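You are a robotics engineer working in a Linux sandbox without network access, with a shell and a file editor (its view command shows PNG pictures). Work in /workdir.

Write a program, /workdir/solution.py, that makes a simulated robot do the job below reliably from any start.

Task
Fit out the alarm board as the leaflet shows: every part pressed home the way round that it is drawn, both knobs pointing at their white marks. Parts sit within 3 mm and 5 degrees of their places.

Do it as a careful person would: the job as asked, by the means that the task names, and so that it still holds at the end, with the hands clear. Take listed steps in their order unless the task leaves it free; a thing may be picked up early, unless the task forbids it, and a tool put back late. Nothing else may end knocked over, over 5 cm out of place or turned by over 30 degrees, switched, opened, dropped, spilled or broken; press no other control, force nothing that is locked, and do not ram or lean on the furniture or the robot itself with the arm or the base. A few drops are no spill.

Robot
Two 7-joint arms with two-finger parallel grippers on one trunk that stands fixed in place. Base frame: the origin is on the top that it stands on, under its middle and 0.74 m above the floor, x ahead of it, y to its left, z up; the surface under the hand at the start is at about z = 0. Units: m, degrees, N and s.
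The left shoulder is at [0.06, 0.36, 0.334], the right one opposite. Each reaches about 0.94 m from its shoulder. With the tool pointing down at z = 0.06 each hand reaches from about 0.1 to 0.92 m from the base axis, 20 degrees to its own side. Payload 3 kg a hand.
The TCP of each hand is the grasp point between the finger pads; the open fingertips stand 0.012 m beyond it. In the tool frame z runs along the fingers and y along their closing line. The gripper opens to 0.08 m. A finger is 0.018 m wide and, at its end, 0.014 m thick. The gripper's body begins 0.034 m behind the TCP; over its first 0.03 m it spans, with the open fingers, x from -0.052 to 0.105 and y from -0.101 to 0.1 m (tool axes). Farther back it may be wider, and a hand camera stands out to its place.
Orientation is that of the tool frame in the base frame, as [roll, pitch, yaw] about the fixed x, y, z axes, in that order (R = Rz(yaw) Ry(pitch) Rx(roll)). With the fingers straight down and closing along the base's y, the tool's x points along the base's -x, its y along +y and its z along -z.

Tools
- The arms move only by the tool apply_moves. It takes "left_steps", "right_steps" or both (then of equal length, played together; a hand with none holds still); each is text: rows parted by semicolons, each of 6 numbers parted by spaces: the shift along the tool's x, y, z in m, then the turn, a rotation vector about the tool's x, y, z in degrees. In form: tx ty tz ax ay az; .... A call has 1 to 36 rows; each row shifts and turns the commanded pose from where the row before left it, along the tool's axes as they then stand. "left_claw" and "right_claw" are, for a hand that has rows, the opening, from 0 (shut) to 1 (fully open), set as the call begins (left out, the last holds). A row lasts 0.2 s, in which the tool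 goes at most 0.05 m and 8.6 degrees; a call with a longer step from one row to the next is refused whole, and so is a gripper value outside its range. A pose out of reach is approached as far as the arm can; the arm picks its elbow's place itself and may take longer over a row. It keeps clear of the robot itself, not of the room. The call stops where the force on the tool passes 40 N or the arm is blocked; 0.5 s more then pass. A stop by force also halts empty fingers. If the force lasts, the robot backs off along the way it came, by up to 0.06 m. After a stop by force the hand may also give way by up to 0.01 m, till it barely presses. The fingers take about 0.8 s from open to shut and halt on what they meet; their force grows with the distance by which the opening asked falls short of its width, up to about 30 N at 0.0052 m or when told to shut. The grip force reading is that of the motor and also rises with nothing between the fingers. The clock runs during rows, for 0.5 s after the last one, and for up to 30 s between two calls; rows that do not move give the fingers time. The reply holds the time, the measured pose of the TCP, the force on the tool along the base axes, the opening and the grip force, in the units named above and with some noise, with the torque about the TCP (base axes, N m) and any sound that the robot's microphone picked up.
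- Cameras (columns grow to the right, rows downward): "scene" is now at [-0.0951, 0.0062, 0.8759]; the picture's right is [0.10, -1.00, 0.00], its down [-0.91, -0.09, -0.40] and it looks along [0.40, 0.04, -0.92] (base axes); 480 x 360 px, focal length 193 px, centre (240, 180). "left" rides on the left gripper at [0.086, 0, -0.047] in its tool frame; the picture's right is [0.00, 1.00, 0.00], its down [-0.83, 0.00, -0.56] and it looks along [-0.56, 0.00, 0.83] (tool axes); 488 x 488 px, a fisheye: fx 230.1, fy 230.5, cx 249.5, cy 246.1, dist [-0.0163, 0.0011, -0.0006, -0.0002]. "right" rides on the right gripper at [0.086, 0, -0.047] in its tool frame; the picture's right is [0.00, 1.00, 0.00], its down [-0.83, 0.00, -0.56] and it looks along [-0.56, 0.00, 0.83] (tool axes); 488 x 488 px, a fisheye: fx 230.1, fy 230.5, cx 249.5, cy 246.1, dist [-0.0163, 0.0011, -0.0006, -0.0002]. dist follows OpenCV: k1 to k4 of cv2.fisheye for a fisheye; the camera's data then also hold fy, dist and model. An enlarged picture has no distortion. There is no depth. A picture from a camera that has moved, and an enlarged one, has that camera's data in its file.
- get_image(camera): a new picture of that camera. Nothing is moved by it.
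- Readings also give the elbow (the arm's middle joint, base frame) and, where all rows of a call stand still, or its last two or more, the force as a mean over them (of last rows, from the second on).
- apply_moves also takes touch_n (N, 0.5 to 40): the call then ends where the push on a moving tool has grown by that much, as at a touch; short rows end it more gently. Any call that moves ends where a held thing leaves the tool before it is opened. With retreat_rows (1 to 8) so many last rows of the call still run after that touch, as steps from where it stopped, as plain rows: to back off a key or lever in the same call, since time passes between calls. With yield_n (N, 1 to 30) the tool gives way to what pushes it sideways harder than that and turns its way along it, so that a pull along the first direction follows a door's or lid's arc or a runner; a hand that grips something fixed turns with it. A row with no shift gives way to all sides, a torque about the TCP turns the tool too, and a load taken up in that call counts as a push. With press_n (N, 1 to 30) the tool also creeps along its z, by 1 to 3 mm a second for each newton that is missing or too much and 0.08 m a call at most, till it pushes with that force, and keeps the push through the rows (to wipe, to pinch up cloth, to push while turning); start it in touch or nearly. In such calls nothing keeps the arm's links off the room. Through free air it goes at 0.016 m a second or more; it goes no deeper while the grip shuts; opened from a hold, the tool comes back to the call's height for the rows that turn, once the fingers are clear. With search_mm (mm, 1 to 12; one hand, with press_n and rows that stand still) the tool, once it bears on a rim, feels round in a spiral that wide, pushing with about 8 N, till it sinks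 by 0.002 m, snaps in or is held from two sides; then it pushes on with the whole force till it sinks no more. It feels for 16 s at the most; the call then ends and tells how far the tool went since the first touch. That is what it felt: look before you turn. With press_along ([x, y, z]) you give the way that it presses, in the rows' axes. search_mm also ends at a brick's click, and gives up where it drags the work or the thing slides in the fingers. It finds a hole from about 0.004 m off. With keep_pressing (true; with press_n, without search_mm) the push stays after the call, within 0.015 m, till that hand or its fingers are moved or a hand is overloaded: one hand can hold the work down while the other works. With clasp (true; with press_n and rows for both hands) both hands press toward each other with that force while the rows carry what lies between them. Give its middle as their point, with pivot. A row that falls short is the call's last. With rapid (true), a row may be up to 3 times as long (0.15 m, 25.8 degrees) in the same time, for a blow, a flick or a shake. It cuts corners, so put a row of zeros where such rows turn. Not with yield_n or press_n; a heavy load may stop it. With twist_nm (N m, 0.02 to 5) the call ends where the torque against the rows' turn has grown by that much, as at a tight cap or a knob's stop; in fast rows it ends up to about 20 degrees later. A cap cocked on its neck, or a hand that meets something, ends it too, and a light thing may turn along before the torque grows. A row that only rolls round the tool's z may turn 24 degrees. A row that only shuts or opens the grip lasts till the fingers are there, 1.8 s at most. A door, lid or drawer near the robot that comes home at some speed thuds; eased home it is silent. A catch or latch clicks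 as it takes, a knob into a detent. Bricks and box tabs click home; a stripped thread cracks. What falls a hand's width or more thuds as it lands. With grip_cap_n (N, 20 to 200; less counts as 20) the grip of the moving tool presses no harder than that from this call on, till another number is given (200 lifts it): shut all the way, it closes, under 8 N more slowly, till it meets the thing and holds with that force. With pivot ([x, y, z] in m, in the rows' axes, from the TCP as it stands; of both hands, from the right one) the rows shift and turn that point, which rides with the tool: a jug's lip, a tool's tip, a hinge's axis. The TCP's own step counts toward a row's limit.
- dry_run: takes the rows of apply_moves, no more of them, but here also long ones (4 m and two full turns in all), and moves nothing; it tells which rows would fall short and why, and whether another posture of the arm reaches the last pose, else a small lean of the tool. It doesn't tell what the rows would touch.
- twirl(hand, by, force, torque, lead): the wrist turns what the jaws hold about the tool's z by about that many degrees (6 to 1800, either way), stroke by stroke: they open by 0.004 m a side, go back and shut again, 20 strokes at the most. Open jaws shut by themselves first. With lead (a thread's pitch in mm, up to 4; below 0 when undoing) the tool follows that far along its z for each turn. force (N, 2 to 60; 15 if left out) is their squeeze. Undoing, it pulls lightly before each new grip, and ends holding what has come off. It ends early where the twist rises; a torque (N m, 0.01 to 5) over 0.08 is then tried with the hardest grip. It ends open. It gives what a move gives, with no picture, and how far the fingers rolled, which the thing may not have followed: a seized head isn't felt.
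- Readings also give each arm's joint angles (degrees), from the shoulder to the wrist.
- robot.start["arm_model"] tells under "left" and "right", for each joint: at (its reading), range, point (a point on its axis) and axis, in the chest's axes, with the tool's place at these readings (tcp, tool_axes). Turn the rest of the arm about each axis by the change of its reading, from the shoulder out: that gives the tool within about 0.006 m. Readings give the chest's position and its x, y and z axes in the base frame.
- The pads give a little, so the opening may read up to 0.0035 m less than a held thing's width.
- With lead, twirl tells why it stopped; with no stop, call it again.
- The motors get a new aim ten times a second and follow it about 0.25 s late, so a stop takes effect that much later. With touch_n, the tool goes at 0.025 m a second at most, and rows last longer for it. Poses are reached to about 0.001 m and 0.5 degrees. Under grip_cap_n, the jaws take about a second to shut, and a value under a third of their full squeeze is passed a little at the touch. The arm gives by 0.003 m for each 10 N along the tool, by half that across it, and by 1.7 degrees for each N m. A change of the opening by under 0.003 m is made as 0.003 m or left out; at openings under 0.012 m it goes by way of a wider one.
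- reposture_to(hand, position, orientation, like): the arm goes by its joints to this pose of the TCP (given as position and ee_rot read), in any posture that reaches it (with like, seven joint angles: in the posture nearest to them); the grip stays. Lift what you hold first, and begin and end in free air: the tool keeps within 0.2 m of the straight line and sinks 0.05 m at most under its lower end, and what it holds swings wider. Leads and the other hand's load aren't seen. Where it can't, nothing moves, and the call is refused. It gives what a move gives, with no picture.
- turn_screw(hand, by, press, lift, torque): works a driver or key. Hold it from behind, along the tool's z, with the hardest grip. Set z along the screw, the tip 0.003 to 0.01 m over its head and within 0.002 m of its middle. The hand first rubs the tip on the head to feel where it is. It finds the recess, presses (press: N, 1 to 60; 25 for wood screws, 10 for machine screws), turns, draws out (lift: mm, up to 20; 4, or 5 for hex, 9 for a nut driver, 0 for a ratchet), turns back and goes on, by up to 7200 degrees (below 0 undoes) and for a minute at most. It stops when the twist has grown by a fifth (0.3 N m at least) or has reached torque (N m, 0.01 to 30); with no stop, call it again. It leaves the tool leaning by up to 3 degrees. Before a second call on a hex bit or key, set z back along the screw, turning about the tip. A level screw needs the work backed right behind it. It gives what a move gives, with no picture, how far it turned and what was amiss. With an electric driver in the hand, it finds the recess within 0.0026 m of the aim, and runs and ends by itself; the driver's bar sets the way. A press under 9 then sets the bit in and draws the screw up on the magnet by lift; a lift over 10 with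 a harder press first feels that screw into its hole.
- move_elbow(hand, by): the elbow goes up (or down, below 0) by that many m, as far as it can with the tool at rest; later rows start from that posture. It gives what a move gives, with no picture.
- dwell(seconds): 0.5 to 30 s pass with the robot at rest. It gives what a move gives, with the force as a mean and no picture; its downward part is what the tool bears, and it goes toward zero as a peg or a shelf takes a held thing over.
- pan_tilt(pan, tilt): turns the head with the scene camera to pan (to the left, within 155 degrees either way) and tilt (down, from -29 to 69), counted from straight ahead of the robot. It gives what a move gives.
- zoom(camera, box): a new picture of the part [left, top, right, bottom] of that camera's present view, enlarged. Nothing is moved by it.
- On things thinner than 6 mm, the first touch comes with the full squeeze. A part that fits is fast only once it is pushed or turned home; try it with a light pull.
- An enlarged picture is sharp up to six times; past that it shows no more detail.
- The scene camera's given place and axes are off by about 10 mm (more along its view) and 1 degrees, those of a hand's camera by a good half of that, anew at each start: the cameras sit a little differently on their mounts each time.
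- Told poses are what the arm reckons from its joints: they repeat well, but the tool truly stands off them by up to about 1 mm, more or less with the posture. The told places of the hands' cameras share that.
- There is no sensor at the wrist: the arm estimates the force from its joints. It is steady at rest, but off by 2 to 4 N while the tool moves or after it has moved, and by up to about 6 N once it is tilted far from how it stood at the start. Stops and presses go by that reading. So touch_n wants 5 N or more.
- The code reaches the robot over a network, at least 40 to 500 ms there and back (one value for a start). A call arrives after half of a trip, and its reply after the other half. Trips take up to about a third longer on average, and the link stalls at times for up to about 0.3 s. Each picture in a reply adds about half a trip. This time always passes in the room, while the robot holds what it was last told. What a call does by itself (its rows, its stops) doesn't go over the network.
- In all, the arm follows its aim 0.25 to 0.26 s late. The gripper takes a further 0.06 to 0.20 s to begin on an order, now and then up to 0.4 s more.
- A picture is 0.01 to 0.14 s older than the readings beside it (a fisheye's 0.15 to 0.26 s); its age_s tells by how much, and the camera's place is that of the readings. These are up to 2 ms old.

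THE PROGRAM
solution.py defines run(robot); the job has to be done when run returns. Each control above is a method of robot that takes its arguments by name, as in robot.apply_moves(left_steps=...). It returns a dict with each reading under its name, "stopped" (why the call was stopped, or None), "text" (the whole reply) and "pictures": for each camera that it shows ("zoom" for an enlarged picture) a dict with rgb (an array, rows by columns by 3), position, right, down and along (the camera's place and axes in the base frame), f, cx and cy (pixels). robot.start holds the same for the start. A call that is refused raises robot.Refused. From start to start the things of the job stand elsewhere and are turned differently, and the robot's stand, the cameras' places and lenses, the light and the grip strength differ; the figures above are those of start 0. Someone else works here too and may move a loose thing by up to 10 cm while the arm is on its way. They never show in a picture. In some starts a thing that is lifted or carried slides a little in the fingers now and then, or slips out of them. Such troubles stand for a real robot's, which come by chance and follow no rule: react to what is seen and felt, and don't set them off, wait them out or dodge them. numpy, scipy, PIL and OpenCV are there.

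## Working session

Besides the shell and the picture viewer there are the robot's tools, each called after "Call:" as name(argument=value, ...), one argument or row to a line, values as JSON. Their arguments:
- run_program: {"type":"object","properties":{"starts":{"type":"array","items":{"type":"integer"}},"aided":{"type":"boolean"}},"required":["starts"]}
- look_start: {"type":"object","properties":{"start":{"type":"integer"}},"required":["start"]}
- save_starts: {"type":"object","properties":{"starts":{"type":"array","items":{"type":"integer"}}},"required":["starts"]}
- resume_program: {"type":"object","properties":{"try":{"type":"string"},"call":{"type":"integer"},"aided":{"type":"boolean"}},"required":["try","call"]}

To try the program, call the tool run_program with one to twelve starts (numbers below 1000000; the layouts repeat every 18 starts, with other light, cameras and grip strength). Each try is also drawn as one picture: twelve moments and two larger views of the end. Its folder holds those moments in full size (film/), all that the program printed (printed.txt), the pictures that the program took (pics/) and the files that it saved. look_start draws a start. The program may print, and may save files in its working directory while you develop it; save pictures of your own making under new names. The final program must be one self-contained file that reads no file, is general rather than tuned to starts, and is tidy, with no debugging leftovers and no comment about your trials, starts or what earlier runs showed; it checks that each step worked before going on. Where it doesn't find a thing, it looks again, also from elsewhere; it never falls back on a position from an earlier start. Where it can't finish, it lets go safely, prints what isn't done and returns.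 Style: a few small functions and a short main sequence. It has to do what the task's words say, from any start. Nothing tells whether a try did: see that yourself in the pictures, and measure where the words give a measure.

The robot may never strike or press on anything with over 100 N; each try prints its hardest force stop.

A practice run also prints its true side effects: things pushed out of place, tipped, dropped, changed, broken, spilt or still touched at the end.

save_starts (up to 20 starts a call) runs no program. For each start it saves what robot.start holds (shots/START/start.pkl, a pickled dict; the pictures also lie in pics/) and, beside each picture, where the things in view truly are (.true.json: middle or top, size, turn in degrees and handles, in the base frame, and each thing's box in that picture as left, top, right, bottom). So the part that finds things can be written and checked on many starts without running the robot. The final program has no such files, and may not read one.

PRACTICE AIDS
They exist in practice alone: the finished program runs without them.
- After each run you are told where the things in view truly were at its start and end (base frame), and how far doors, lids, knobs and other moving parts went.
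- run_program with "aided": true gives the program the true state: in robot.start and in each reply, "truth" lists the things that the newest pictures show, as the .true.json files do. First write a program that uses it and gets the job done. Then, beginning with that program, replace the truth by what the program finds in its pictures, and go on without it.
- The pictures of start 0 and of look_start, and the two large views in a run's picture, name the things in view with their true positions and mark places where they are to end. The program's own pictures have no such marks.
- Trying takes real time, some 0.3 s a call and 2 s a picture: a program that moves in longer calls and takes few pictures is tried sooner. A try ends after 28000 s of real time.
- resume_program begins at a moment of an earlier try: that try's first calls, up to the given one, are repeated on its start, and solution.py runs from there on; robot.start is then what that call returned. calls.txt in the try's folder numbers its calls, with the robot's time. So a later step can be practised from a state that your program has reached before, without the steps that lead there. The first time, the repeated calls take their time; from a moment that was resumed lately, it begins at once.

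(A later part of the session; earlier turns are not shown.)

View /workdir/runs/013_start0/film.png

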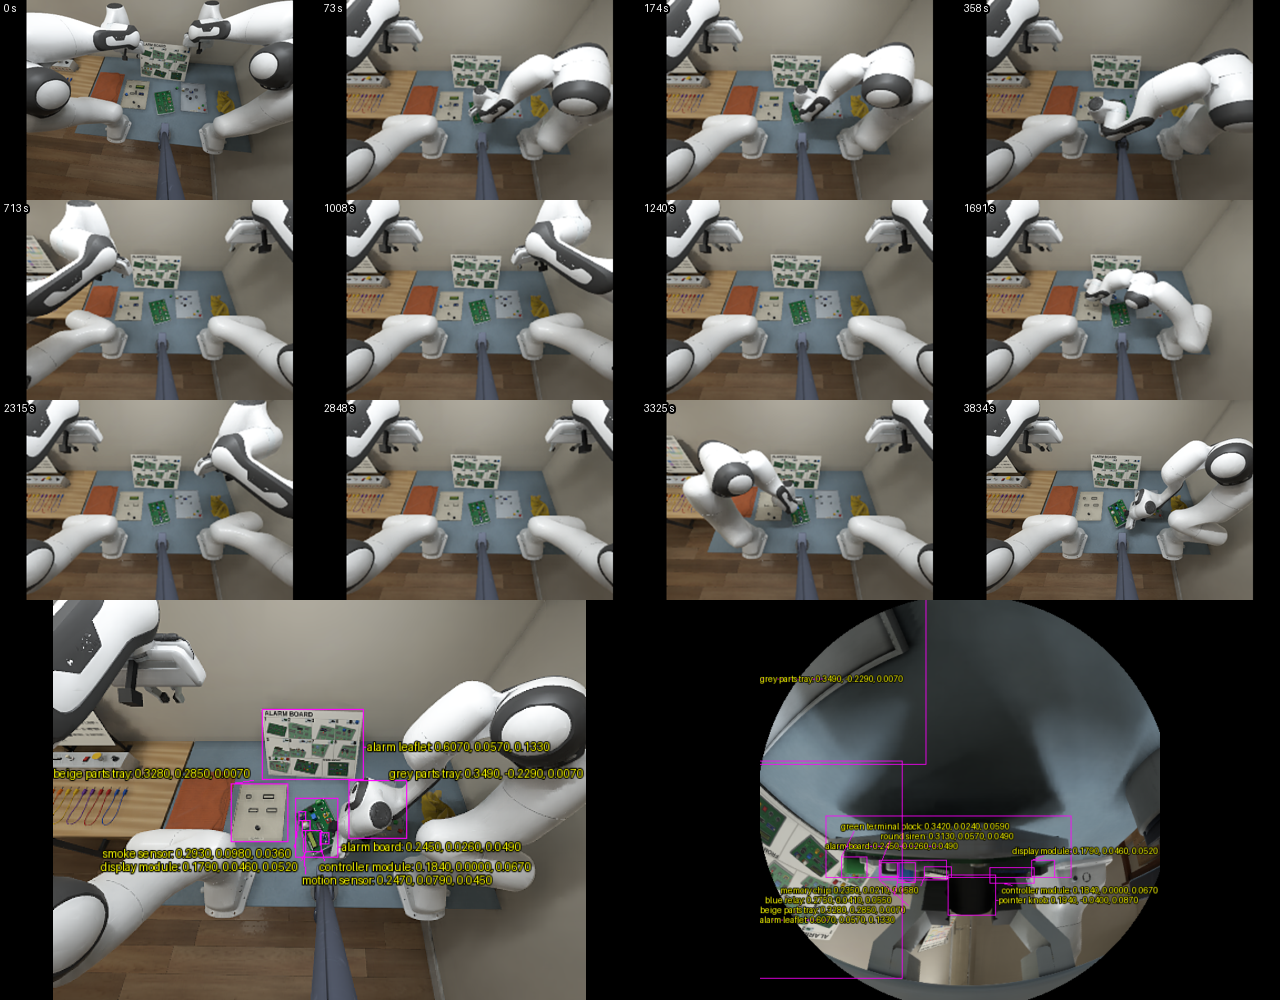

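```bash
cd /workdir && ls runs/013_start0 && wc runs/013_start0/trace.txt && head -90 runs/013_start0/trace.txt | cut -c1-260
```

```text
calls.txt
film
film.png
log.pkl
pics
printed.txt
solution.py
trace.txt
  934 14262 81809 runs/013_start0/trace.txt
[10 0] overview ([56, 37, 67, 76, 79, 65], ['[520.7  44.6   0. ][ -0.   -0.  -94.7]', '[264.    3.8   0. ][ 0.   0.  14.9]', '[323.7 266.9   0. ][ -0.   -0.  -90.2]', '[ 340.5 -250.7    0. ][ -0.   -0.  -90.1]'], 'walls', np.int64(724), np.int64(-656)) 2s
[15 0] sight_board ([76, 76, 32], '[11.  19.3  6.5][-0.   0.2  0.6]') 1s
[18 0] sight_board ([81, 81, 27], '[-0.6 -0.1 -0.1][0.1 0.  0. ]') 1s
[22 0] sight_board ([84, 84, 36], '[-0.4 -0.2  0.1][ 0.1 -0.  -0. ]') 1s
[28 0] sight_board ([78, 78, 28], '[-0.   0.   0.2][-0.1  0.2  0. ]') 1s
[31 0] sight_board ([79, 79, 32], '[-0.1 -0.2  0.3][-0.  0. -0.]') 1s
[31 0] calibrate_hand ('left', '[-1.8 -0.2  6.6][-0.2 -0.  -0. ]', '[270.5  23.8   0. ][ 0.   0.  15.5]') 6s
[40 0] sight_board ([78, 78, 36], '[-6.5 -1.9 14.6][ 0.9 -0.1 -0. ]') 1s
[43 0] sight_board ([88, 88, 27], '[-1.3  3.1 -0.2][ 0.1 -0.   0. ]') 1s
[47 0] sight_board ([84, 84, 24], '[ 0.2  0.6 -0.3][ 0.  -0.1  0. ]') 1s
[53 0] sight_board ([82, 82, 33], '[ 0.5 -0.2  0.1][0. 0. 0.]') 1s
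[56 0] sight_board ([85, 85, 31], '[0.1 0.  0.3][ 0.1  0.1 -0. ]') 1s
[56 0] calibrate_hand ('right', '[-7.9 -3.1 14.1][0.4 0.9 0. ]', '[270.5  24.1   0. ][ 0.   0.  15.5]') 6s
[61 0] sight_board ([71, 71, 32], '[-14.6 -17.    8.4][-0.8 -0.2 -0.5]') 1s
[63 0] overview ([56, 36, 56, 78, 70, 78, 79, 65, 79], ['[523.5  65.5   0. ][ -0.   -0.  -94.5]', '[272.   24.1   0. ][ 0.   0.  15.3]', '[329.6 286.9   0. ][  0.    0.  -89.9]', '[ 350.8 -229.5    0. ][  0.    0.  -89.7]'], 'walls', np.int64(724), np.int64(-6
[71 0] refit ('board', [74], '[270.5  24.1  -0.2][-0.   0.  15.5]') 0s
[71 0] refit ('tray', [79], '[328.  287.3  -1.1][ -0.2   0.  -89.8]') 0s
[71 0] refit ('tray', [95], '[ 348.4 -229.5   -2.2][  0.1   0.5 -89.6]') 0s
[71 0] find_parts ([], 'mem[335 283  14] con[328 234  14] rel[309 365  16] sir[ 320 -198   19] dis[398 257  13] smo[ 391 -210   15] mot[ 405 -138   20] ter[419 -81   7] kno[209 234  14] kno[243 284  13] red[ 233 -318   12] yel[ 244 -273   13] gre[ 272 -306   1
[71 0] ===== memory chip
[83 0] refit ('tray', [88], '[326.7 286.4  -0.6][  0.3  -0.2 -89.9]') 0s
[83 0] settle ('memory chip', [86, 71, 48, 55, 60, 31, 76, 26], array([335.8, 283. ,  11. ]), 'up', [0.0, 0.01, 1.0], 'yaw 8.3') 1s
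[83 0] settle ('controller', [72, 72, 45, 29, 23, 21, 55, 20], array([327.3, 234. ,  14.3]), 'up', [-0.0, 0.06, 1.0], 'yaw -89.3') 2s
[83 0] choose_grasp ('right', 'q', array([ 62.,  45.,   6.,  90.,  -6.,  45., -28.]), 'tip', array([0., 0., 8.]), 'in-part 0', 'world 0', 'w 37.0') 0s
[91 150]    apply_moves {'touch_n': 9} z 25.2 F [0.5, -1.1, 1.2]  
[91 150]    arrive off [-0.2 -0.5 -0.1][-0.  -0.2 -0.4] [ 61.  51.   7.  88.  -8.  41. -28.]
[92 151] take_hold ([91], 'width 35.8') 1s
[95 0] check_hold ([92, 92, 90], '[-0.1  0.8 -0.5][-0.   1.5  0.3]', 'w 35.8') 0s
[95 0] choose_seat (array([ 53.,  10.,   9., 151.,  -2.,  18., -43.]), np.int64(0)) 0s
[99 0] check_hold ([88, 87, 87], '[-0.2 -0.4 -0.1][-0.   0.2 -0. ]', 'w 35.8') 0s
[101 0] refit ('board', [85], '[270.7  24.    0. ][-0.  -0.  15.5]') 0s
[104 0] check_hold ([91, 91, 45], '[-0.2  0.4  0.2][-0.   0.6 -0.2]', 'w 35.8') 0s
[106 0] refit ('board', [85], '[270.7  24.    0.2][ 0.  -0.  15.4]') 0s
[107 167]    arrive off [ 0.1  0.5 -0.2][-0.1  0.3  0.2] [ 52.  18.   8. 150.  -7.  11. -39.]
[108 169]    apply_moves {'touch_n': 6} z 40.9 F [0.8, -1.0, 3.5]  
[109 171]    apply_moves {'press_n': 25} z 34.9 F [-3.7, -6.5, 23.8] snap 
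[111 174]    arrive off [0.4 0.  8.1][0.1 0.  0.1] [ 48.  11.  13. 152.  -3.  16. -42.]
[111 174] insert TROUBLE the right hand did not get through
[111 174] PRINT Trying again: the right hand did not get through
[117 0] overview ([57, 37, 57, 78, 68, 78, 79, 65, 79], ['[522.5  65.6   0. ][ -0.   -0.  -94.7]', '[271.9  24.    0. ][ 0.   0.  15.4]', '[329.7 287.1   0. ][  0.    0.  -89.9]', '[ 350.8 -229.3    0. ][  0.    0.  -89.7]'], 'walls', np.int64(724), np.int64(-
[125 0] refit ('board', [76], '[270.5  24.   -0.2][-0.   0.  15.5]') 0s
[125 0] refit ('tray', [92], '[327.8 287.3  -1.1][ -0.2  -0.  -89.8]') 0s
[125 0] refit ('tray', [95], '[ 348.4 -229.5   -2.2][  0.1   0.5 -89.6]') 0s
[125 0] find_parts ([], 'memNone con[328 234  14] rel[310 365  14] sir[ 321 -198   19] dis[399 257  12] smo[ 391 -210   15] mot[ 405 -138   19] ter[418 -80  10] kno[209 234  14] kno[243 284  13] red[ 233 -318   12] yel[ 245 -274   10] gre[ 272 -307   12]') 15s
[125 0] ===== memory chip
[132 0] find_parts ([], 'memNone') 1s
[140 0] find_parts ([], 'memNone') 1s
[150 0] find_parts ([], 'memNone') 2s
[160 0] find_parts ([], 'memNone') 1s
[167 0] find_parts ([], 'mem[187 745   7]') 1s
[177 0] settle TROUBLE it is not where it was
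[177 0] PRINT Trying again: it is not where it was
[183 0] overview ([19, 26, 21, 57, 37, 57, 78, 69, 78, 79, 65, 79], ['[522.   65.9   0. ][ -0.   -0.  -94.9]', '[272.   23.9   0. ][ 0.   0.  15.3]', '[329.7 287.1   0. ][  0.    0.  -89.9]', '[ 350.8 -229.3    0. ][  0.    0.  -89.7]'], 'walls', np.int64(724)
[191 0] refit ('board', [74], '[270.5  24.   -0.2][-0.   0.  15.5]') 0s
[191 0] refit ('tray', [92], '[327.9 287.3  -1.1][ -0.2  -0.  -89.8]') 0s
[191 0] refit ('tray', [95], '[ 348.4 -229.5   -2.2][  0.1   0.5 -89.6]') 0s
[191 0] find_parts ([], 'memNone con[328 234  15] rel[309 365  15] sir[ 321 -198   19] dis[398 257  13] smo[ 391 -210   16] mot[ 405 -138   19] ter[420 -81   7] kno[209 234  15] kno[243 284  13] red[ 233 -318   13] yel[ 245 -274   10] gre[ 272 -307   12]') 16s
[191 0] ===== memory chip
[198 0] find_parts ([], 'memNone') 1s
[206 0] find_parts ([], 'memNone') 1s
[215 0] find_parts ([], 'memNone') 1s
[225 0] find_parts ([], 'memNone') 1s
[232 0] find_parts ([], 'mem[ 94 730  22]') 1s
[242 0] settle TROUBLE it is not where it was
[242 0] PRINT Trying again: it is not where it was
[248 0] overview ([8, 34, 8, 57, 37, 57, 78, 69, 78, 79, 65, 79], ['[522.7  65.6   0. ][ -0.   -0.  -94.8]', '[271.7  23.9   0. ][ 0.   0.  15.4]', '[329.9 287.1   0. ][  0.    0.  -89.9]', '[ 350.9 -229.3    0. ][  0.    0.  -89.7]'], 'walls', np.int64(724), 
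[256 0] refit ('board', [74], '[270.4  24.   -0.1][-0.   0.  15.5]') 0s
[256 0] refit ('tray', [92], '[327.8 287.3  -1.1][ -0.2  -0.  -89.8]') 0s
[256 0] refit ('tray', [95], '[ 348.4 -229.5   -2.2][  0.1   0.5 -89.6]') 0s
[256 0] find_parts ([], 'memNone con[328 234  15] rel[310 365  14] sir[ 321 -198   19] dis[398 257  13] smo[ 391 -210   15] mot[ 405 -138   19] ter[419 -81   7] kno[209 234  15] kno[243 284  14] red[ 233 -318   13] yel[ 245 -274   10] gre[ 272 -307   12]') 16s
[256 0] ===== memory chip
[263 0] find_parts ([], 'memNone') 1s
[271 0] find_parts ([], 'memNone') 1s
[280 0] find_parts ([], 'memNone') 1s
[290 0] find_parts ([], 'memNone') 1s
[297 0] find_parts ([], 'mem[186 746   7]') 1s
[307 0] settle TROUBLE it is not where it was
[307 0] PRINT Trying again: it is not where it was
[313 0] overview ([21, 29, 23, 57, 37, 57, 78, 69, 79, 79, 65, 79], ['[522.7  66.    0. ][ -0.   -0.  -94.8]', '[271.9  23.9   0. ][ 0.   0.  15.3]', '[329.7 287.1   0. ][  0.    0.  -89.9]', '[ 350.8 -229.3    0. ][  0.    0.  -89.7]'], 'walls', np.int64(724)
[321 0] refit ('board', [74], '[270.5  24.   -0.2][-0.   0.  15.5]') 0s
[321 0] refit ('tray', [92], '[327.8 287.3  -1.1][ -0.2  -0.  -89.8]') 0s
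[321 0] refit ('tray', [95], '[ 348.4 -229.5   -2.2][  0.1   0.5 -89.6]') 0s
[321 0] find_parts ([], 'memNone con[328 234  15] rel[309 365  15] sir[ 321 -198   19] dis[398 257  14] smo[ 391 -210   15] mot[ 405 -138   20] ter[419 -81   7] kno[209 234  14] kno[243 284  13] red[ 233 -318   12] yel[ 244 -273   13] gre[ 272 -307   11]') 15s
[321 0] ===== memory chip
[328 0] find_parts ([], 'memNone') 1s
[336 0] find_parts ([], 'memNone') 1s
[345 0] find_parts ([], 'memNone') 1s
[355 0] find_parts ([], 'memNone') 1s
[362 0] find_parts ([], 'mem[ 94 730  21]') 1s
[372 0] settle TROUBLE it is not where it was
```

```bash
cd /workdir && sed -i 's/np.int64(\([-0-9]*\))/\1/g; s/array(//g' runs/013_start0/trace.txt && grep -v -E "find_parts|overview|refit \('tray'|settle TROUBLE|Trying again|refit \('board', \[7[0-9]\], '\[270" runs/013_start0/trace.txt | tail -n +30 | awk '{k=$3" "$4; if (k==p && $3=="=====") next; p=k; print}' | cut -c1-200 | head -220
```

```text
[111 174]    arrive off [0.4 0.  8.1][0.1 0.  0.1] [ 48.  11.  13. 152.  -3.  16. -42.]
[111 174] insert TROUBLE the right hand did not get through
[125 0] ===== memory chip
[581 0] ===== controller
[593 0] settle ('controller', [67, 66, 36, 39, 16, 48, 17], [327.3, 233.9,  14.4]), 'up', [0.01, -0.01, 1.0], 'yaw -90.0') 2s
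[593 0] choose_grasp ('right', 'q', [ 59.,  38.,   7., 103.,  -6.,  40., -21.]), 'tip', [-0. ,  0. ,  9.5]), 'in-part 0', 'world 1', 'w 18.8') 1s
[601 1039]    apply_moves {'touch_n': 9} z 27.1 F [-0.8, -0.1, 2.4]  
[601 1039]    arrive off [-0.  -0.6  0.7][ 0.1 -0.1 -0.1] [ 58.  44.   7. 102.  -7.  35. -20.]
[602 1040] take_hold ([76], 'width 18.1') 1s
[605 0] check_hold ([69, 69, 69], '[ 0.3  0.8 -0.6][0.7 0.1 0.1]', 'w 18.1') 0s
[605 0] choose_seat ([  57.,    6.,   10.,  157.,   -4.,   18., -124.]), 0) 0s
[609 0] check_hold ([73, 72, 69], '[ 0.2 -1.  -0.6][ 0.2 -0.4 -0.1]', 'w 18.1') 0s
[611 0] refit ('board', [80], '[270.7  23.8   0.3][ 0.1  0.  15.5]') 0s
[612 1054]    arrive off [-0.7  0.1  0. ][ 0.1 -0.3  0. ] [  56.   14.    9.  156.  -14.   11. -117.]
[614 0] check_hold ([69, 70, 70], '[ 0.1 -0.3  0.1][-0.  -0.   0.3]', 'w 18.1') 0s
[617 1058]    arrive off [ 0.5 -1.   0.2][ 0.   0.2 -0.2] [  58.   15.    7.  155.  -16.   11. -116.]
[618 1059]    apply_moves {'touch_n': 6} z 43.6 F [-0.3, -0.4, 1.4]  
[619 1062]    apply_moves {'press_n': 25} z 35.5 F [0.8, -5.9, 27.0] snap 
[621 1065]    arrive off [-1.   0.3  7.5][0.3 0.4 0. ] [  53.    7.   14.  157.   -9.   16. -120.]
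[621 1065] insert TROUBLE the right hand did not get through
[635 0] ===== controller
[646 0] settle ('controller', [71, 71, 41, 43, 40, 16, 50, 18], [205.7,   3.5,  23.1]), 'up', [-0.01, 0.02, 1.0], 'yaw 15.9') 2s
[646 0] choose_grasp ('left', 'q', [ 65.,   5.,   3., 158.,   1.,  18.,  83.]), 'tip', [0. , 0. , 9.5]), 'in-part 0', 'world 1', 'w 18.8') 1s
[654 1124]    arrive off [-0.2  0.4 -0.3][ 0.  -0.3  0.1] [ 67.  10.   0. 158.  -3.  13.  86.]
[655 1126]    apply_moves {'touch_n': 9} z 35.7 F [-1.6, -0.5, -1.2]  
[655 1126]    arrive off [-0.4 -0.   0.7][-0.1  0.2 -0. ] [ 66.  16.   1. 156.  -3.   8.  86.]
[656 1128] take_hold ([78], 'width 17.8') 1s
[657 1129]    apply_moves {} z 91.8 F [-1.7, 0.0, -0.8] pop 
[657 1129]    arrive off [ 0.1  0.7 -1. ][0. 0. 0.] [ 66.   5.   2. 158.  -1.  18.  85.]
[659 0] check_hold ([68, 68, 68], '[-0.6  0.5 -0.6][ 0.7  0.2 -0.4]', 'w 17.8') 0s
[659 0] choose_seat ([ 63.,   5.,   5., 158.,  -2.,  18.,  85.]), 0) 0s
[662 0] check_hold ([69, 68, 69], '[-0.2  0.2 -0.2][ 0. -0. -0.]', 'w 17.8') 0s
[664 0] refit ('board', [83], '[267.   23.1  -0.2][ 0.1  0.  15.4]') 0s
[665 1136]    arrive off [-0.4  0.3 -0.5][ 0.3  0.1 -0.1] [ 63.  14.   4. 157.  -6.  10.  88.]
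[667 0] check_hold ([63, 62, 61], '[ 0.3 -0.7 -0.1][0.3 0.  0.7]', 'w 17.8') 0s
[669 0] refit ('board', [80], '[266.9  22.8  -0.2][ 0.1  0.1 15.4]') 0s
[670 1140]    arrive off [-0.4 -0.2 -0.5][0.  0.  0.1] [ 64.  14.   3. 157.  -7.  10.  89.]
[671 1143]    apply_moves {'touch_n': 6} z 42.4 F [-1.5, -0.7, 0.8]  
[672 1145]    apply_moves {'press_n': 25} z 35.7 F [-3.4, 4.7, 25.3] snap 
[674 1148]    arrive off [-0.4  0.4  8.3][-0.2 -0.4 -0. ] [ 63.   6.   5. 158.  -4.  17.  87.]
[674 1148] insert TROUBLE the left hand did not get through
[688 0] refit ('board', [75], '[266.6  23.4  -0. ][ 0.   0.  15.3]') 0s
[688 0] ===== controller
[700 0] settle ('controller', [69, 69, 36, 19, 16, 46, 17], [201.6,   3.5,  23.5]), 'up', [0.0, 0.06, 1.0], 'yaw 15.6') 2s
[700 0] choose_grasp ('left', 'q', [ 66.,   5.,   3., 156.,  -2.,  22.,  86.]), 'tip', [0. , 0. , 9.5]), 'in-part 0', 'world 4', 'w 18.8') 1s
[707 1206]    arrive off [ 0.6 -0.7  0.1][-0.1 -0.2 -0. ] [ 66.  10.   2. 156.  -4.  17.  88.]
[708 1208]    apply_moves {'touch_n': 9} z 37.3 F [-2.1, -1.3, -0.4]  
[708 1208]    arrive off [-0.4  0.7 -0.6][-0.1 -0.2 -0. ] [ 66.  16.   1. 155.  -6.  12.  88.]
[709 1209] take_hold ([77], 'width 17.6') 1s
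[710 1211]    apply_moves {} z 92.1 F [-2.0, 0.1, -1.5] pop 
[710 1211]    arrive off [0.1 0.9 0.6][ 0.1 -0.1  0.1] [ 64.   5.   4. 157.  -2.  21.  85.]
[712 0] check_hold ([67, 67, 67], '[0.3 0.6 0.6][ 2.  -0.  -0.1]', 'w 17.6') 0s
[712 0] choose_seat ([ 62.,   5.,   6., 157.,  -2.,  20.,  85.]), 0) 0s
[715 0] check_hold ([69, 69, 69], '[-0.  0.  0.][ 0.3 -0.1  0. ]', 'w 17.6') 0s
[717 0] refit ('board', [83], '[262.7  22.9  -0.2][ 0.1  0.  14.9]') 0s
[718 1218]    arrive off [ 0.1 -0.2  0.5][ 0.2 -0.3 -0.2] [ 65.  13.   3. 156.  -5.  12.  88.]
[720 0] check_hold ([62, 62, 61], '[ 0.1  0.2 -0.3][ 0.1  0.2 -0.1]', 'w 17.6') 0s
[722 0] refit ('board', [79], '[262.9  22.8  -0.1][ 0.1  0.  14.9]') 0s
[723 1222]    arrive off [-0.7 -0.3 -0.1][ 0.2 -0.1 -0.3] [ 65.  14.   3. 156.  -5.  12.  88.]
[724 1224]    apply_moves {'touch_n': 6} z 43.9 F [-2.8, 1.7, 1.3]  
[725 1227]    apply_moves {'press_n': 25} z 37.0 F [-5.0, 7.8, 24.3] snap 
[727 1230]    arrive off [-0.2 -0.2  8. ][ 0.1  0.  -0. ] [ 64.   6.   5. 157.  -2.  20.  85.]
[727 1230] insert TROUBLE the left hand did not get through
[741 0] refit ('board', [74], '[262.6  23.1  -0.1][ 0.   0.  14.9]') 0s
[741 0] ===== controller
[753 0] settle ('controller', [69, 69, 36, 21, 16, 47, 17], [197.4,   3.9,  23.6]), 'up', [0.0, 0.03, 1.0], 'yaw 14.5') 2s
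[753 0] choose_grasp ('left', 'q', [ 66.,   5.,   3., 158.,  -2.,  19.,  85.]), 'tip', [0. , 0. , 9.5]), 'in-part 0', 'world 2', 'w 18.8') 1s
[761 1290]    apply_moves {'touch_n': 9} z 37.4 F [-1.7, 0.3, -0.4]  
[761 1290]    arrive off [ 0.2  0.5 -0.6][ 0.3 -0.1  0.3] [ 66.  16.   2. 157.  -6.   8.  88.]
[762 1292] take_hold ([77], 'width 17.6') 1s
[763 1293]    apply_moves {} z 92.3 F [-2.2, -0.8, -0.9] pop 
[763 1293]    arrive off [0.1 0.5 0.3][-0.   0.  -0.1] [ 64.   4.   5. 159.  -2.  18.  85.]
[765 0] check_hold ([69, 70, 70], '[0.  0.5 0.5][ 1.3  0.4 -0.1]', 'w 17.6') 0s
[765 0] choose_seat ([ 63.,   4.,   6., 158.,  -3.,  19.,  86.]), 0) 0s
[768 0] check_hold ([70, 69, 70], '[-0.2  0.   0.2][ 0.3 -0.  -0.3]', 'w 17.6') 0s
[770 0] refit ('board', [83], '[259.   22.9  -0.2][ 0.1  0.  14.3]') 0s
[773 0] check_hold ([60, 61, 43], '[ 0.4  0.1 -0.1][0.3 0.  0.3]', 'w 17.6') 0s
[775 0] refit ('board', [78], '[258.8  22.9  -0.3][ 0.1  0.1 14.3]') 0s
[777 1307]    apply_moves {'touch_n': 6} z 43.9 F [-2.4, 0.8, 2.0]  
[778 1309]    apply_moves {'press_n': 25} z 37.2 F [-3.7, 6.2, 23.6] snap 
[780 1312]    arrive off [-0.1 -0.6  8.8][ 0.  -0.   0.1] [ 64.   6.   6. 158.  -3.  18.  86.]
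[780 1312] insert TROUBLE the left hand did not get through
[794 0] refit ('board', [74], '[258.7  23.4   0.1][ 0.1  0.  14.2]') 0s
[794 0] ===== controller
[806 0] settle ('controller', [69, 69, 36, 22, 16, 46, 17], [193.3,   4.8,  23.5]), 'up', [0.01, 0.02, 1.0], 'yaw 14.5') 2s
[806 0] choose_grasp ('left', 'q', [ 60.,   4.,   9., 159.,  -4.,  18., -93.]), 'tip', [-0. ,  0. ,  9.5]), 'in-part 0', 'world 1', 'w 18.8') 1s
[811 1365]    arrive off [-0.1 -1.1 -0.3][ 0.2  0.4 -0. ] [ 56.   9.  11. 158.  -9.  13. -90.]
[812 1367]    apply_moves {'touch_n': 9} z 37.2 F [-1.6, 0.5, 0.0]  
[812 1367]    arrive off [ 0.1  0.7 -0.3][-0.3 -0.2  0.4] [ 60.  16.   6. 157. -10.   7. -90.]
[813 1368] take_hold ([82], 'width 17.8') 1s
[814 1370]    apply_moves {} z 92.0 F [-1.5, 0.2, -1.0] pop 
[814 1370]    arrive off [-0.8 -0.9  0.2][0. 0. 0.] [ 55.   4.  14. 160.  -2.  17. -96.]
[816 0] check_hold ([76, 76, 76], '[ 0.7 -0.4  0.3][-1.3 -0.1 -0.7]', 'w 17.8') 0s
[816 0] choose_seat ([ 62.,   4.,   7., 159.,  -2.,  19., -95.]), 0) 0s
[819 0] check_hold ([75, 75, 75], '[-0.3 -0.1 -0.2][-0.6  0.1 -0.2]', 'w 17.8') 0s
[821 0] refit ('board', [77], '[255.   22.3  -0. ][-0. -0. 14.]') 0s
[822 1377]    arrive off [0.1 0.7 0.1][ 0.4 -0.1  0.1] [ 58.  13.  10. 157. -12.  13. -88.]
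[824 0] check_hold ([68, 68, 68], '[0.  0.1 0. ][-0.1 -0.1 -0.1]', 'w 17.8') 0s
[826 0] refit ('board', [70], '[255.2  22.3   0.2][-0.1  0.1 14.1]') 0s
[827 1381]    arrive off [-0.   0.2  0.1][-0.2 -0.3  0.5] [ 58.  14.  10. 157. -12.  12. -89.]
[828 1383]    apply_moves {'touch_n': 6} z 43.0 F [-2.3, -0.1, 2.4]  
[829 1386]    apply_moves {'press_n': 25} z 36.7 F [-4.0, 3.8, 24.3] snap 
[831 1390]    arrive off [-0.8  0.2  8.9][ 0.4  0.1 -0. ] [ 55.   6.  14. 158.  -7.  18. -92.]
[831 1390] insert TROUBLE the left hand did not get through
[845 0] refit ('board', [74], '[254.9  22.8   0. ][ 0.   0.  13.9]') 0s
[845 0] ===== controller
[857 0] settle ('controller', [53, 53, 28, 14, 17, 37, 14], [189.3,   4.4,  23.8]), 'up', [0.0, 0.04, 1.0], 'yaw 13.7') 2s
[857 0] choose_grasp ('left', 'q', [ 60.,   4.,   9., 158.,  -3.,  20., -94.]), 'tip', [-0. ,  0. ,  9.5]), 'in-part 0', 'world 2', 'w 18.8') 1s
[862 1442]    arrive off [ 0.6 -0.1 -0.1][ 0.2 -0.  -0.4] [ 57.  10.  12. 158.  -8.  15. -91.]
[863 1444]    apply_moves {'touch_n': 9} z 37.0 F [-2.2, 0.2, -0.6]  
[863 1444]    arrive off [-0.8  0.1 -0.1][ 0.1 -0.   0.1] [ 62.  16.   6. 156. -10.  10. -90.]
[864 1446] take_hold ([82], 'width 17.8') 1s
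[865 1447]    apply_moves {} z 91.3 F [-2.2, 0.6, -0.8] pop 
[865 1447]    arrive off [-0.8  0.4  0.9][ 0.1 -0.  -0.1] [ 58.   4.  12. 159.  -2.  18. -95.]
[867 0] check_hold ([76, 76, 76], '[ 0.9 -0.6  0.6][-0.5 -0.4  0.5]', 'w 17.8') 0s
[867 0] choose_seat ([ 63.,   4.,   7., 159.,  -3.,  17., -93.]), 0) 0s
[870 0] check_hold ([75, 74, 75], '[-0.2  0.  -0.4][-0.8  0.1 -1.4]', 'w 17.8') 0s
[872 0] refit ('board', [75], '[250.9  22.1   0.3][ 0.   0.  13.6]') 0s
[873 1455]    arrive off [-0.  -0.5  0.3][-0.4  0.2 -0. ] [ 64.  13.   5. 158.  -9.  10. -90.]
[875 0] check_hold ([66, 66, 66], '[-0.   0.2  0.2][-0.3 -0.1 -0.2]', 'w 17.8') 0s
[877 0] refit ('board', [70], '[251.   22.    0.1][-0.   0.  13.7]') 0s
[878 1459]    arrive off [-0.1  0.7 -0.5][ 0.2 -0.2  0.2] [ 63.  13.   6. 157.  -8.  11. -91.]
[879 1460]    apply_moves {'touch_n': 6} z 44.9 F [-1.2, 0.7, 1.0]  
[880 1462]    apply_moves {'press_n': 25} z 37.3 F [-3.5, 3.2, 10.6] snap 
[882 1466]    arrive off [-0.1  0.2  3.9][-0.1  0.5 -0. ] [ 61.   5.   9. 159.  -4.  18. -93.]
[882 1466] insert TROUBLE the left hand did not get through
[896 0] refit ('board', [74], '[250.9  22.3   0.1][ 0.   0.  13.7]') 0s
[896 0] ===== controller
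[908 0] settle ('controller', [54, 54, 30, 13, 16, 38, 15], [185.4,   4.1,  23.7]), 'up', [0.01, 0.04, 1.0], 'yaw 13.3') 2s
[908 0] choose_grasp ('left', 'q', [ 63.,   4.,   7., 158.,  -5.,  20., -92.]), 'tip', [-0. ,  0. ,  9.5]), 'in-part 0', 'world 2', 'w 18.8') 1s
[913 1517]    arrive off [ 0.3 -0.2  0.6][-0.   0.1 -0.3] [ 58.   9.  10. 158. -10.  15. -89.]
[914 1520]    apply_moves {'touch_n': 9} z 37.8 F [-1.4, 0.6, -0.5]  
[914 1520]    arrive off [-0.5  0.3 -0.8][-0.   0.1 -0.2] [ 63.  16.   5. 157. -12.  10. -87.]
[915 1521] take_hold ([82], 'width 17.6') 1s
[916 1522]    apply_moves {} z 92.8 F [-2.9, 0.1, -0.7] pop 
[916 1522]    arrive off [-0.5 -0.2  0.1][ 0.  -0.  -0.1] [ 59.   4.  11. 159.  -4.  20. -92.]
[918 0] check_hold ([75, 74, 74], '[ 0.9 -0.4  0.8][-1.7 -0.3 -0.7]', 'w 17.6') 0s
[918 0] choose_seat ([ 63.,   4.,   7., 159.,  -3.,  19., -94.]), 0) 0s
[921 0] check_hold ([76, 76, 76], '[-0.1 -0.2 -0.3][-0.4  0.   0.2]', 'w 17.6') 0s
[923 0] refit ('board', [77], '[247.5  21.9   0.1][-0.1  0.  13.3]') 0s
[926 0] check_hold ([68, 68, 68], '[-0.3  0.2  0.1][-0.2  0.2 -0.1]', 'w 17.6') 0s
[928 0] refit ('board', [70], '[247.4  21.9   0.2][-0.1  0.  13.3]') 0s
[929 1534]    arrive off [-0.6  1.   0.1][-0.1 -0.4  0.4] [ 64.  13.   6. 157.  -6.  12. -92.]
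[930 1536]    apply_moves {'touch_n': 6} z 44.2 F [-2.2, -0.5, 1.9]  
[931 1538]    apply_moves {'press_n': 25} z 37.3 F [-3.2, 3.8, 24.0] snap 
[933 1541]    arrive off [-0.3  0.5  8.4][ 0.4  0.6 -0.1] [ 63.   6.   8. 158.  -4.  19. -93.]
[933 1541] insert TROUBLE the left hand did not get through
[947 0] refit ('board', [74], '[247.3  22.3   0.1][ 0.1  0.  13.3]') 0s
[947 0] ===== controller
[961 0] settle ('controller', [53, 53, 30, 12, 13, 36, 15], [181.8,   4.6,  23.3]), 'up', [0.01, 0.01, 1.0], 'yaw 13.0') 2s
[961 0] choose_grasp ('left', 'q', [ 61.,   4.,   9., 160.,  -4.,  17., -93.]), 'tip', [-0. ,  0. ,  9.5]), 'in-part 0', 'world 1', 'w 18.8') 1s
[966 1595]    arrive off [ 0.2  0.3 -0.7][-0.2  0.3  0.1] [ 59.   9.  10. 160.  -8.  11. -90.]
[967 1597]    apply_moves {'touch_n': 9} z 36.4 F [-1.9, 0.8, 0.7]  
[967 1597]    arrive off [ 0.3 -0.4  0.2][-0.1 -0.3  0.2] [ 63.  16.   5. 158.  -9.   6. -90.]
[968 1599] take_hold ([83], 'width 17.8') 1s
[969 1600]    apply_moves {} z 91.1 F [-1.6, 1.0, -0.5] pop 
[969 1600]    arrive off [-0.6  0.2  0.6][ 0.  -0.   0.1] [ 58.   4.  12. 160.  -1.  16. -95.]
[971 0] check_hold ([75, 75, 75], '[-0.1 -0.5 -0.4][-1.5 -0.2 -0.6]', 'w 17.8') 0s
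[971 0] choose_seat ([ 63.,   4.,   7., 159.,  -3.,  19., -94.]), 0) 0s
[974 0] check_hold ([74, 74, 74], '[ 0.5 -0.   0.2][-0.4  0.   0.2]', 'w 17.8') 0s
[976 0] refit ('board', [77], '[244.3  21.6   0.1][-0.1 -0.  13. ]') 0s
[977 1608]    arrive off [-0.6 -0.3  0.4][-0.3  0.3 -0.1] [ 66.  13.   4. 158.  -8.  11. -89.]
[979 0] check_hold ([69, 69, 51], '[-0.3 -0.   0. ][-0.2  0.1 -0.3]', 'w 17.8') 0s
[981 0] refit ('board', [71], '[243.9  21.7   0.2][-0.1  0.  13.1]') 0s
[982 1612]    arrive off [ 0.2  0.7 -0.4][ 0.1 -0.  -0.1] [ 65.  13.   5. 158.  -7.  12. -90.]
[983 1614]    apply_moves {'touch_n': 6} z 42.6 F [-1.4, 0.6, 1.0]  
[984 1616]    apply_moves {'press_n': 25} z 36.3 F [-4.5, 4.9, 24.0] snap 
[986 1621]    arrive off [-0.4  0.1  8.7][ 0.5  0.1 -0. ] [ 62.   6.   9. 158.  -4.  18. -94.]
[986 1621] insert TROUBLE the left hand did not get through
[1000 0] refit ('board', [74], '[243.9  22.1   0.1][ 0. -0. 13.]') 0s
[1000 0] ===== relay
[1013 0] settle ('relay', [89, 69, 69, 83, 82, 79, 89, 79], [309.1, 364.8,  13.4]), 'up', [0.0, -1.0, -0.01], 'yaw -150.0') 1s
[1013 0] choose_grasp ('right', 'q', [ 54.,  52.,  17.,  86.,  17.,  29., -70.]), 'tip', [ 0. ,  1.8, 15.1]), 'in-part 64', 'world 26', 'w 22.0') 0s
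[1019 1679]    apply_moves {'touch_n': 9} z 22.7 F [1.1, -0.4, 1.3]  
[1019 1679]    arrive off [-0.1  0.5 -0.3][-0.1 -0.2 -0. ] [ 53.  60.  20.  82.  14.  26. -71.]
[1020 1680] take_hold ([82], 'width 21.3') 0s
[1023 0] check_hold ([95, 96, 59], '[-0.1  0.7  0.1][-0.   0.1  0.4]', 'w 21.3') 0s
[1023 0] choose_seat None 0s
[1023 0] choose_rest ([ 58.,  54.,   0.,  77., -17., 103., -15.]), [392.3,  67.4,  22.2]), 'slant 56', 'up 8') 1s
[1027 0] check_hold ([91, 91, 91], '[-0.2 -0.1 -0.6][ 0.   1.3 -0.2]', 'w 21.3') 0s
[1028 1691]    arrive off [-0.1 -0.4 -0.3][-0.   0.  -0.1] [ 58.  60.   1.  74. -17. 100. -14.]
[1029 1693]    apply_moves {'touch_n': 5} z 21.6 F [0.7, 0.6, 3.0]  
[1031 1696]    arrive off [-0.5 -0.5  0.2][0. 0. 0.] [ 58.  54.   1.  77. -17. 103. -15.]
[1031 1696] ===== relay
[1041 0] settle ('relay', [92, 92, 92, 38, 38, 44, 92, 44], [390.5,  61.9,  11.9]), 'up', [0.0, 0.01, 1.0], 'yaw -12.1') 1s
[1041 0] choose_grasp ('right', 'q', [ 46.,  23.,   6., 130.,  -6.,  26., -22.]), 'tip', [ 0.,  0., 12.]), 'in-part 0', 'world 0', 'w 22.0') 2s
[1047 1723]    arrive off [-0.3 -0.4 -0.4][-0.1  0.2 -0.3] [ 47.  27.   4. 128.  -6.  26. -22.]
[1048 1726]    apply_moves {'touch_n': 9} z 23.8 F [-0.2, 1.0, 1.0]  
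[1049 1727] take_hold ([96], 'width 21.4') 2s
[1050 1728]    arrive off [0.8 0.1 0.2][ 0.  -0.  -0.1] [ 46.  24.   5. 130.  -5.  27. -22.]
[1052 0] check_hold ([92, 93, 93], '[ 0.2  0.9 -0.7][0.3 0.3 0.6]', 'w 21.4') 0s
[1052 0] choose_seat ([ 50.,  11.,  10., 148.,  -4.,  21., -40.]), 0) 0s
[1055 0] check_hold ([92, 92, 93], '[-0.1  0.  -0. ][0.2 0.3 0.2]', 'w 21.4') 0s
[1057 0] refit ('board', [83], '[243.9  21.8  -0.1][ 0.   0.  12.9]') 0s
[1060 0] check_hold ([93, 92, 62], '[-0.1 -0.2  0.3][-0.  -0.9 -0.2]', 'w 21.4') 0s
[1062 0] refit ('board', [84], '[244.   21.8  -0. ][ 0.   0.  12.9]') 0s
[1063 1740]    arrive off [-0.3 -0.5  0.1][-0.1 -0.3  0.1] [ 50.  19.   8. 146.  -9.  15. -36.]
[1064 1742]    apply_moves {'touch_n': 6} z 44.8 F [-1.3, -1.1, 3.2]  
[1065 1745]    apply_moves {'press_n': 25} z 38.4 F [-1.0, -7.9, 23.0] snap 
[1067 1748]    arrive off [-0.2  1.3  8.5][0. 0. 0.] [ 49.  13.  11. 148.  -7.  21. -38.]
[1067 1748] insert TROUBLE the right hand did not get through
[1081 0] refit ('board', [75], '[243.8  22.    0.1][ 0.1 -0.  12.9]') 0s
[1081 0] ===== relay
[1093 0] settle ('relay', [93, 93, 93, 45, 37, 37, 93, 34], [276.8,  27.2,  27.5]), 'up', [-0.0, 0.0, 1.0], 'yaw 13.2') 1s
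[1093 0] choose_grasp ('left', 'q', [ 50.,   5.,   7., 156.,  -1.,  19., -19.]), 'tip', [-0. , -0. , 13.3]), 'in-part 0', 'world 0', 'w 22.0') 3s
[1101 1810]    apply_moves {'touch_n': 9} z 41.2 F [-0.4, -0.2, -0.7]  
[1101 1810]    arrive off [ 0.1  0.6 -0.6][ 0.1 -0.1  0. ] [ 51.  16.   4. 155.  -6.   9. -16.]
[1102 1811] take_hold ([96], 'width 21.1') 4s
[1103 1813]    apply_moves {} z 96.5 F [-0.8, -0.2, -2.2] pop 
[1103 1813]    arrive off [-0.1 -1.3 -0.3][ 0.  -0.  -0.1] [ 48.   5.   8. 157.  -1.  18. -19.]
[1105 0] check_hold ([94, 94, 76], '[-0.2 -0.4  0.9][-0.3  1.1 -0.1]', 'w 21.1') 0s
[1105 0] choose_seat ([ 50.,   5.,   6., 157.,   0.,  17., -21.]), 0) 0s
[1108 0] check_hold ([95, 95, 76], '[-0.2  0.1 -0.3][-0.1 -0.1 -0. ]', 'w 21.1') 0s
[1110 0] refit ('board', [76], '[248.2  23.2   0. ][ 0.   0.  13.2]') 0s
[1111 1820]    arrive off [-1.   0.3  0.4][-0.3 -0.3 -0. ] [ 49.  14.   6. 156.  -5.   9. -18.]
[1113 0] check_hold ([95, 95, 94], '[ 0.1 -0.1  0.4][ 0.1 -0.7  0.1]', 'w 21.1') 0s
[1115 0] refit ('board', [75], '[248.1  23.1  -0.1][ 0.   0.  13.3]') 0s
[1117 1827]    apply_moves {'touch_n': 6} z 47.6 F [-0.7, -0.5, 2.0]  
[1118 1829]    apply_moves {'press_n': 25} z 41.0 F [-6.2, 4.8, 24.4] snap 
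[1120 1833]    arrive off [ 0.3 -0.7  8.6][ 0.  -0.1  0. ] [ 47.   7.   8. 156.  -2.  17. -20.]
```

```bash
cd /workdir && sed -n 105,116p runs/013_start0/calls.txt | cut -c1-400; du -sh runs/013_start0; df -h /workdir | tail -1
```

```text
105 165.6 s dwell
106 165.8 s zoom
107 166.8 s apply_moves
108 169.1 s apply_moves
109 171.3 s apply_moves
110 172.8 s apply_moves
111 174.5 s apply_moves
112 176.5 s reposture_to
113 178.0 s reposture_to
114 179.3 s reposture_to
115 180.8 s reposture_to
116 180.9 s zoom
277M	runs/013_start0
/dev/vda        252G  2.4G   79G   3% /
```

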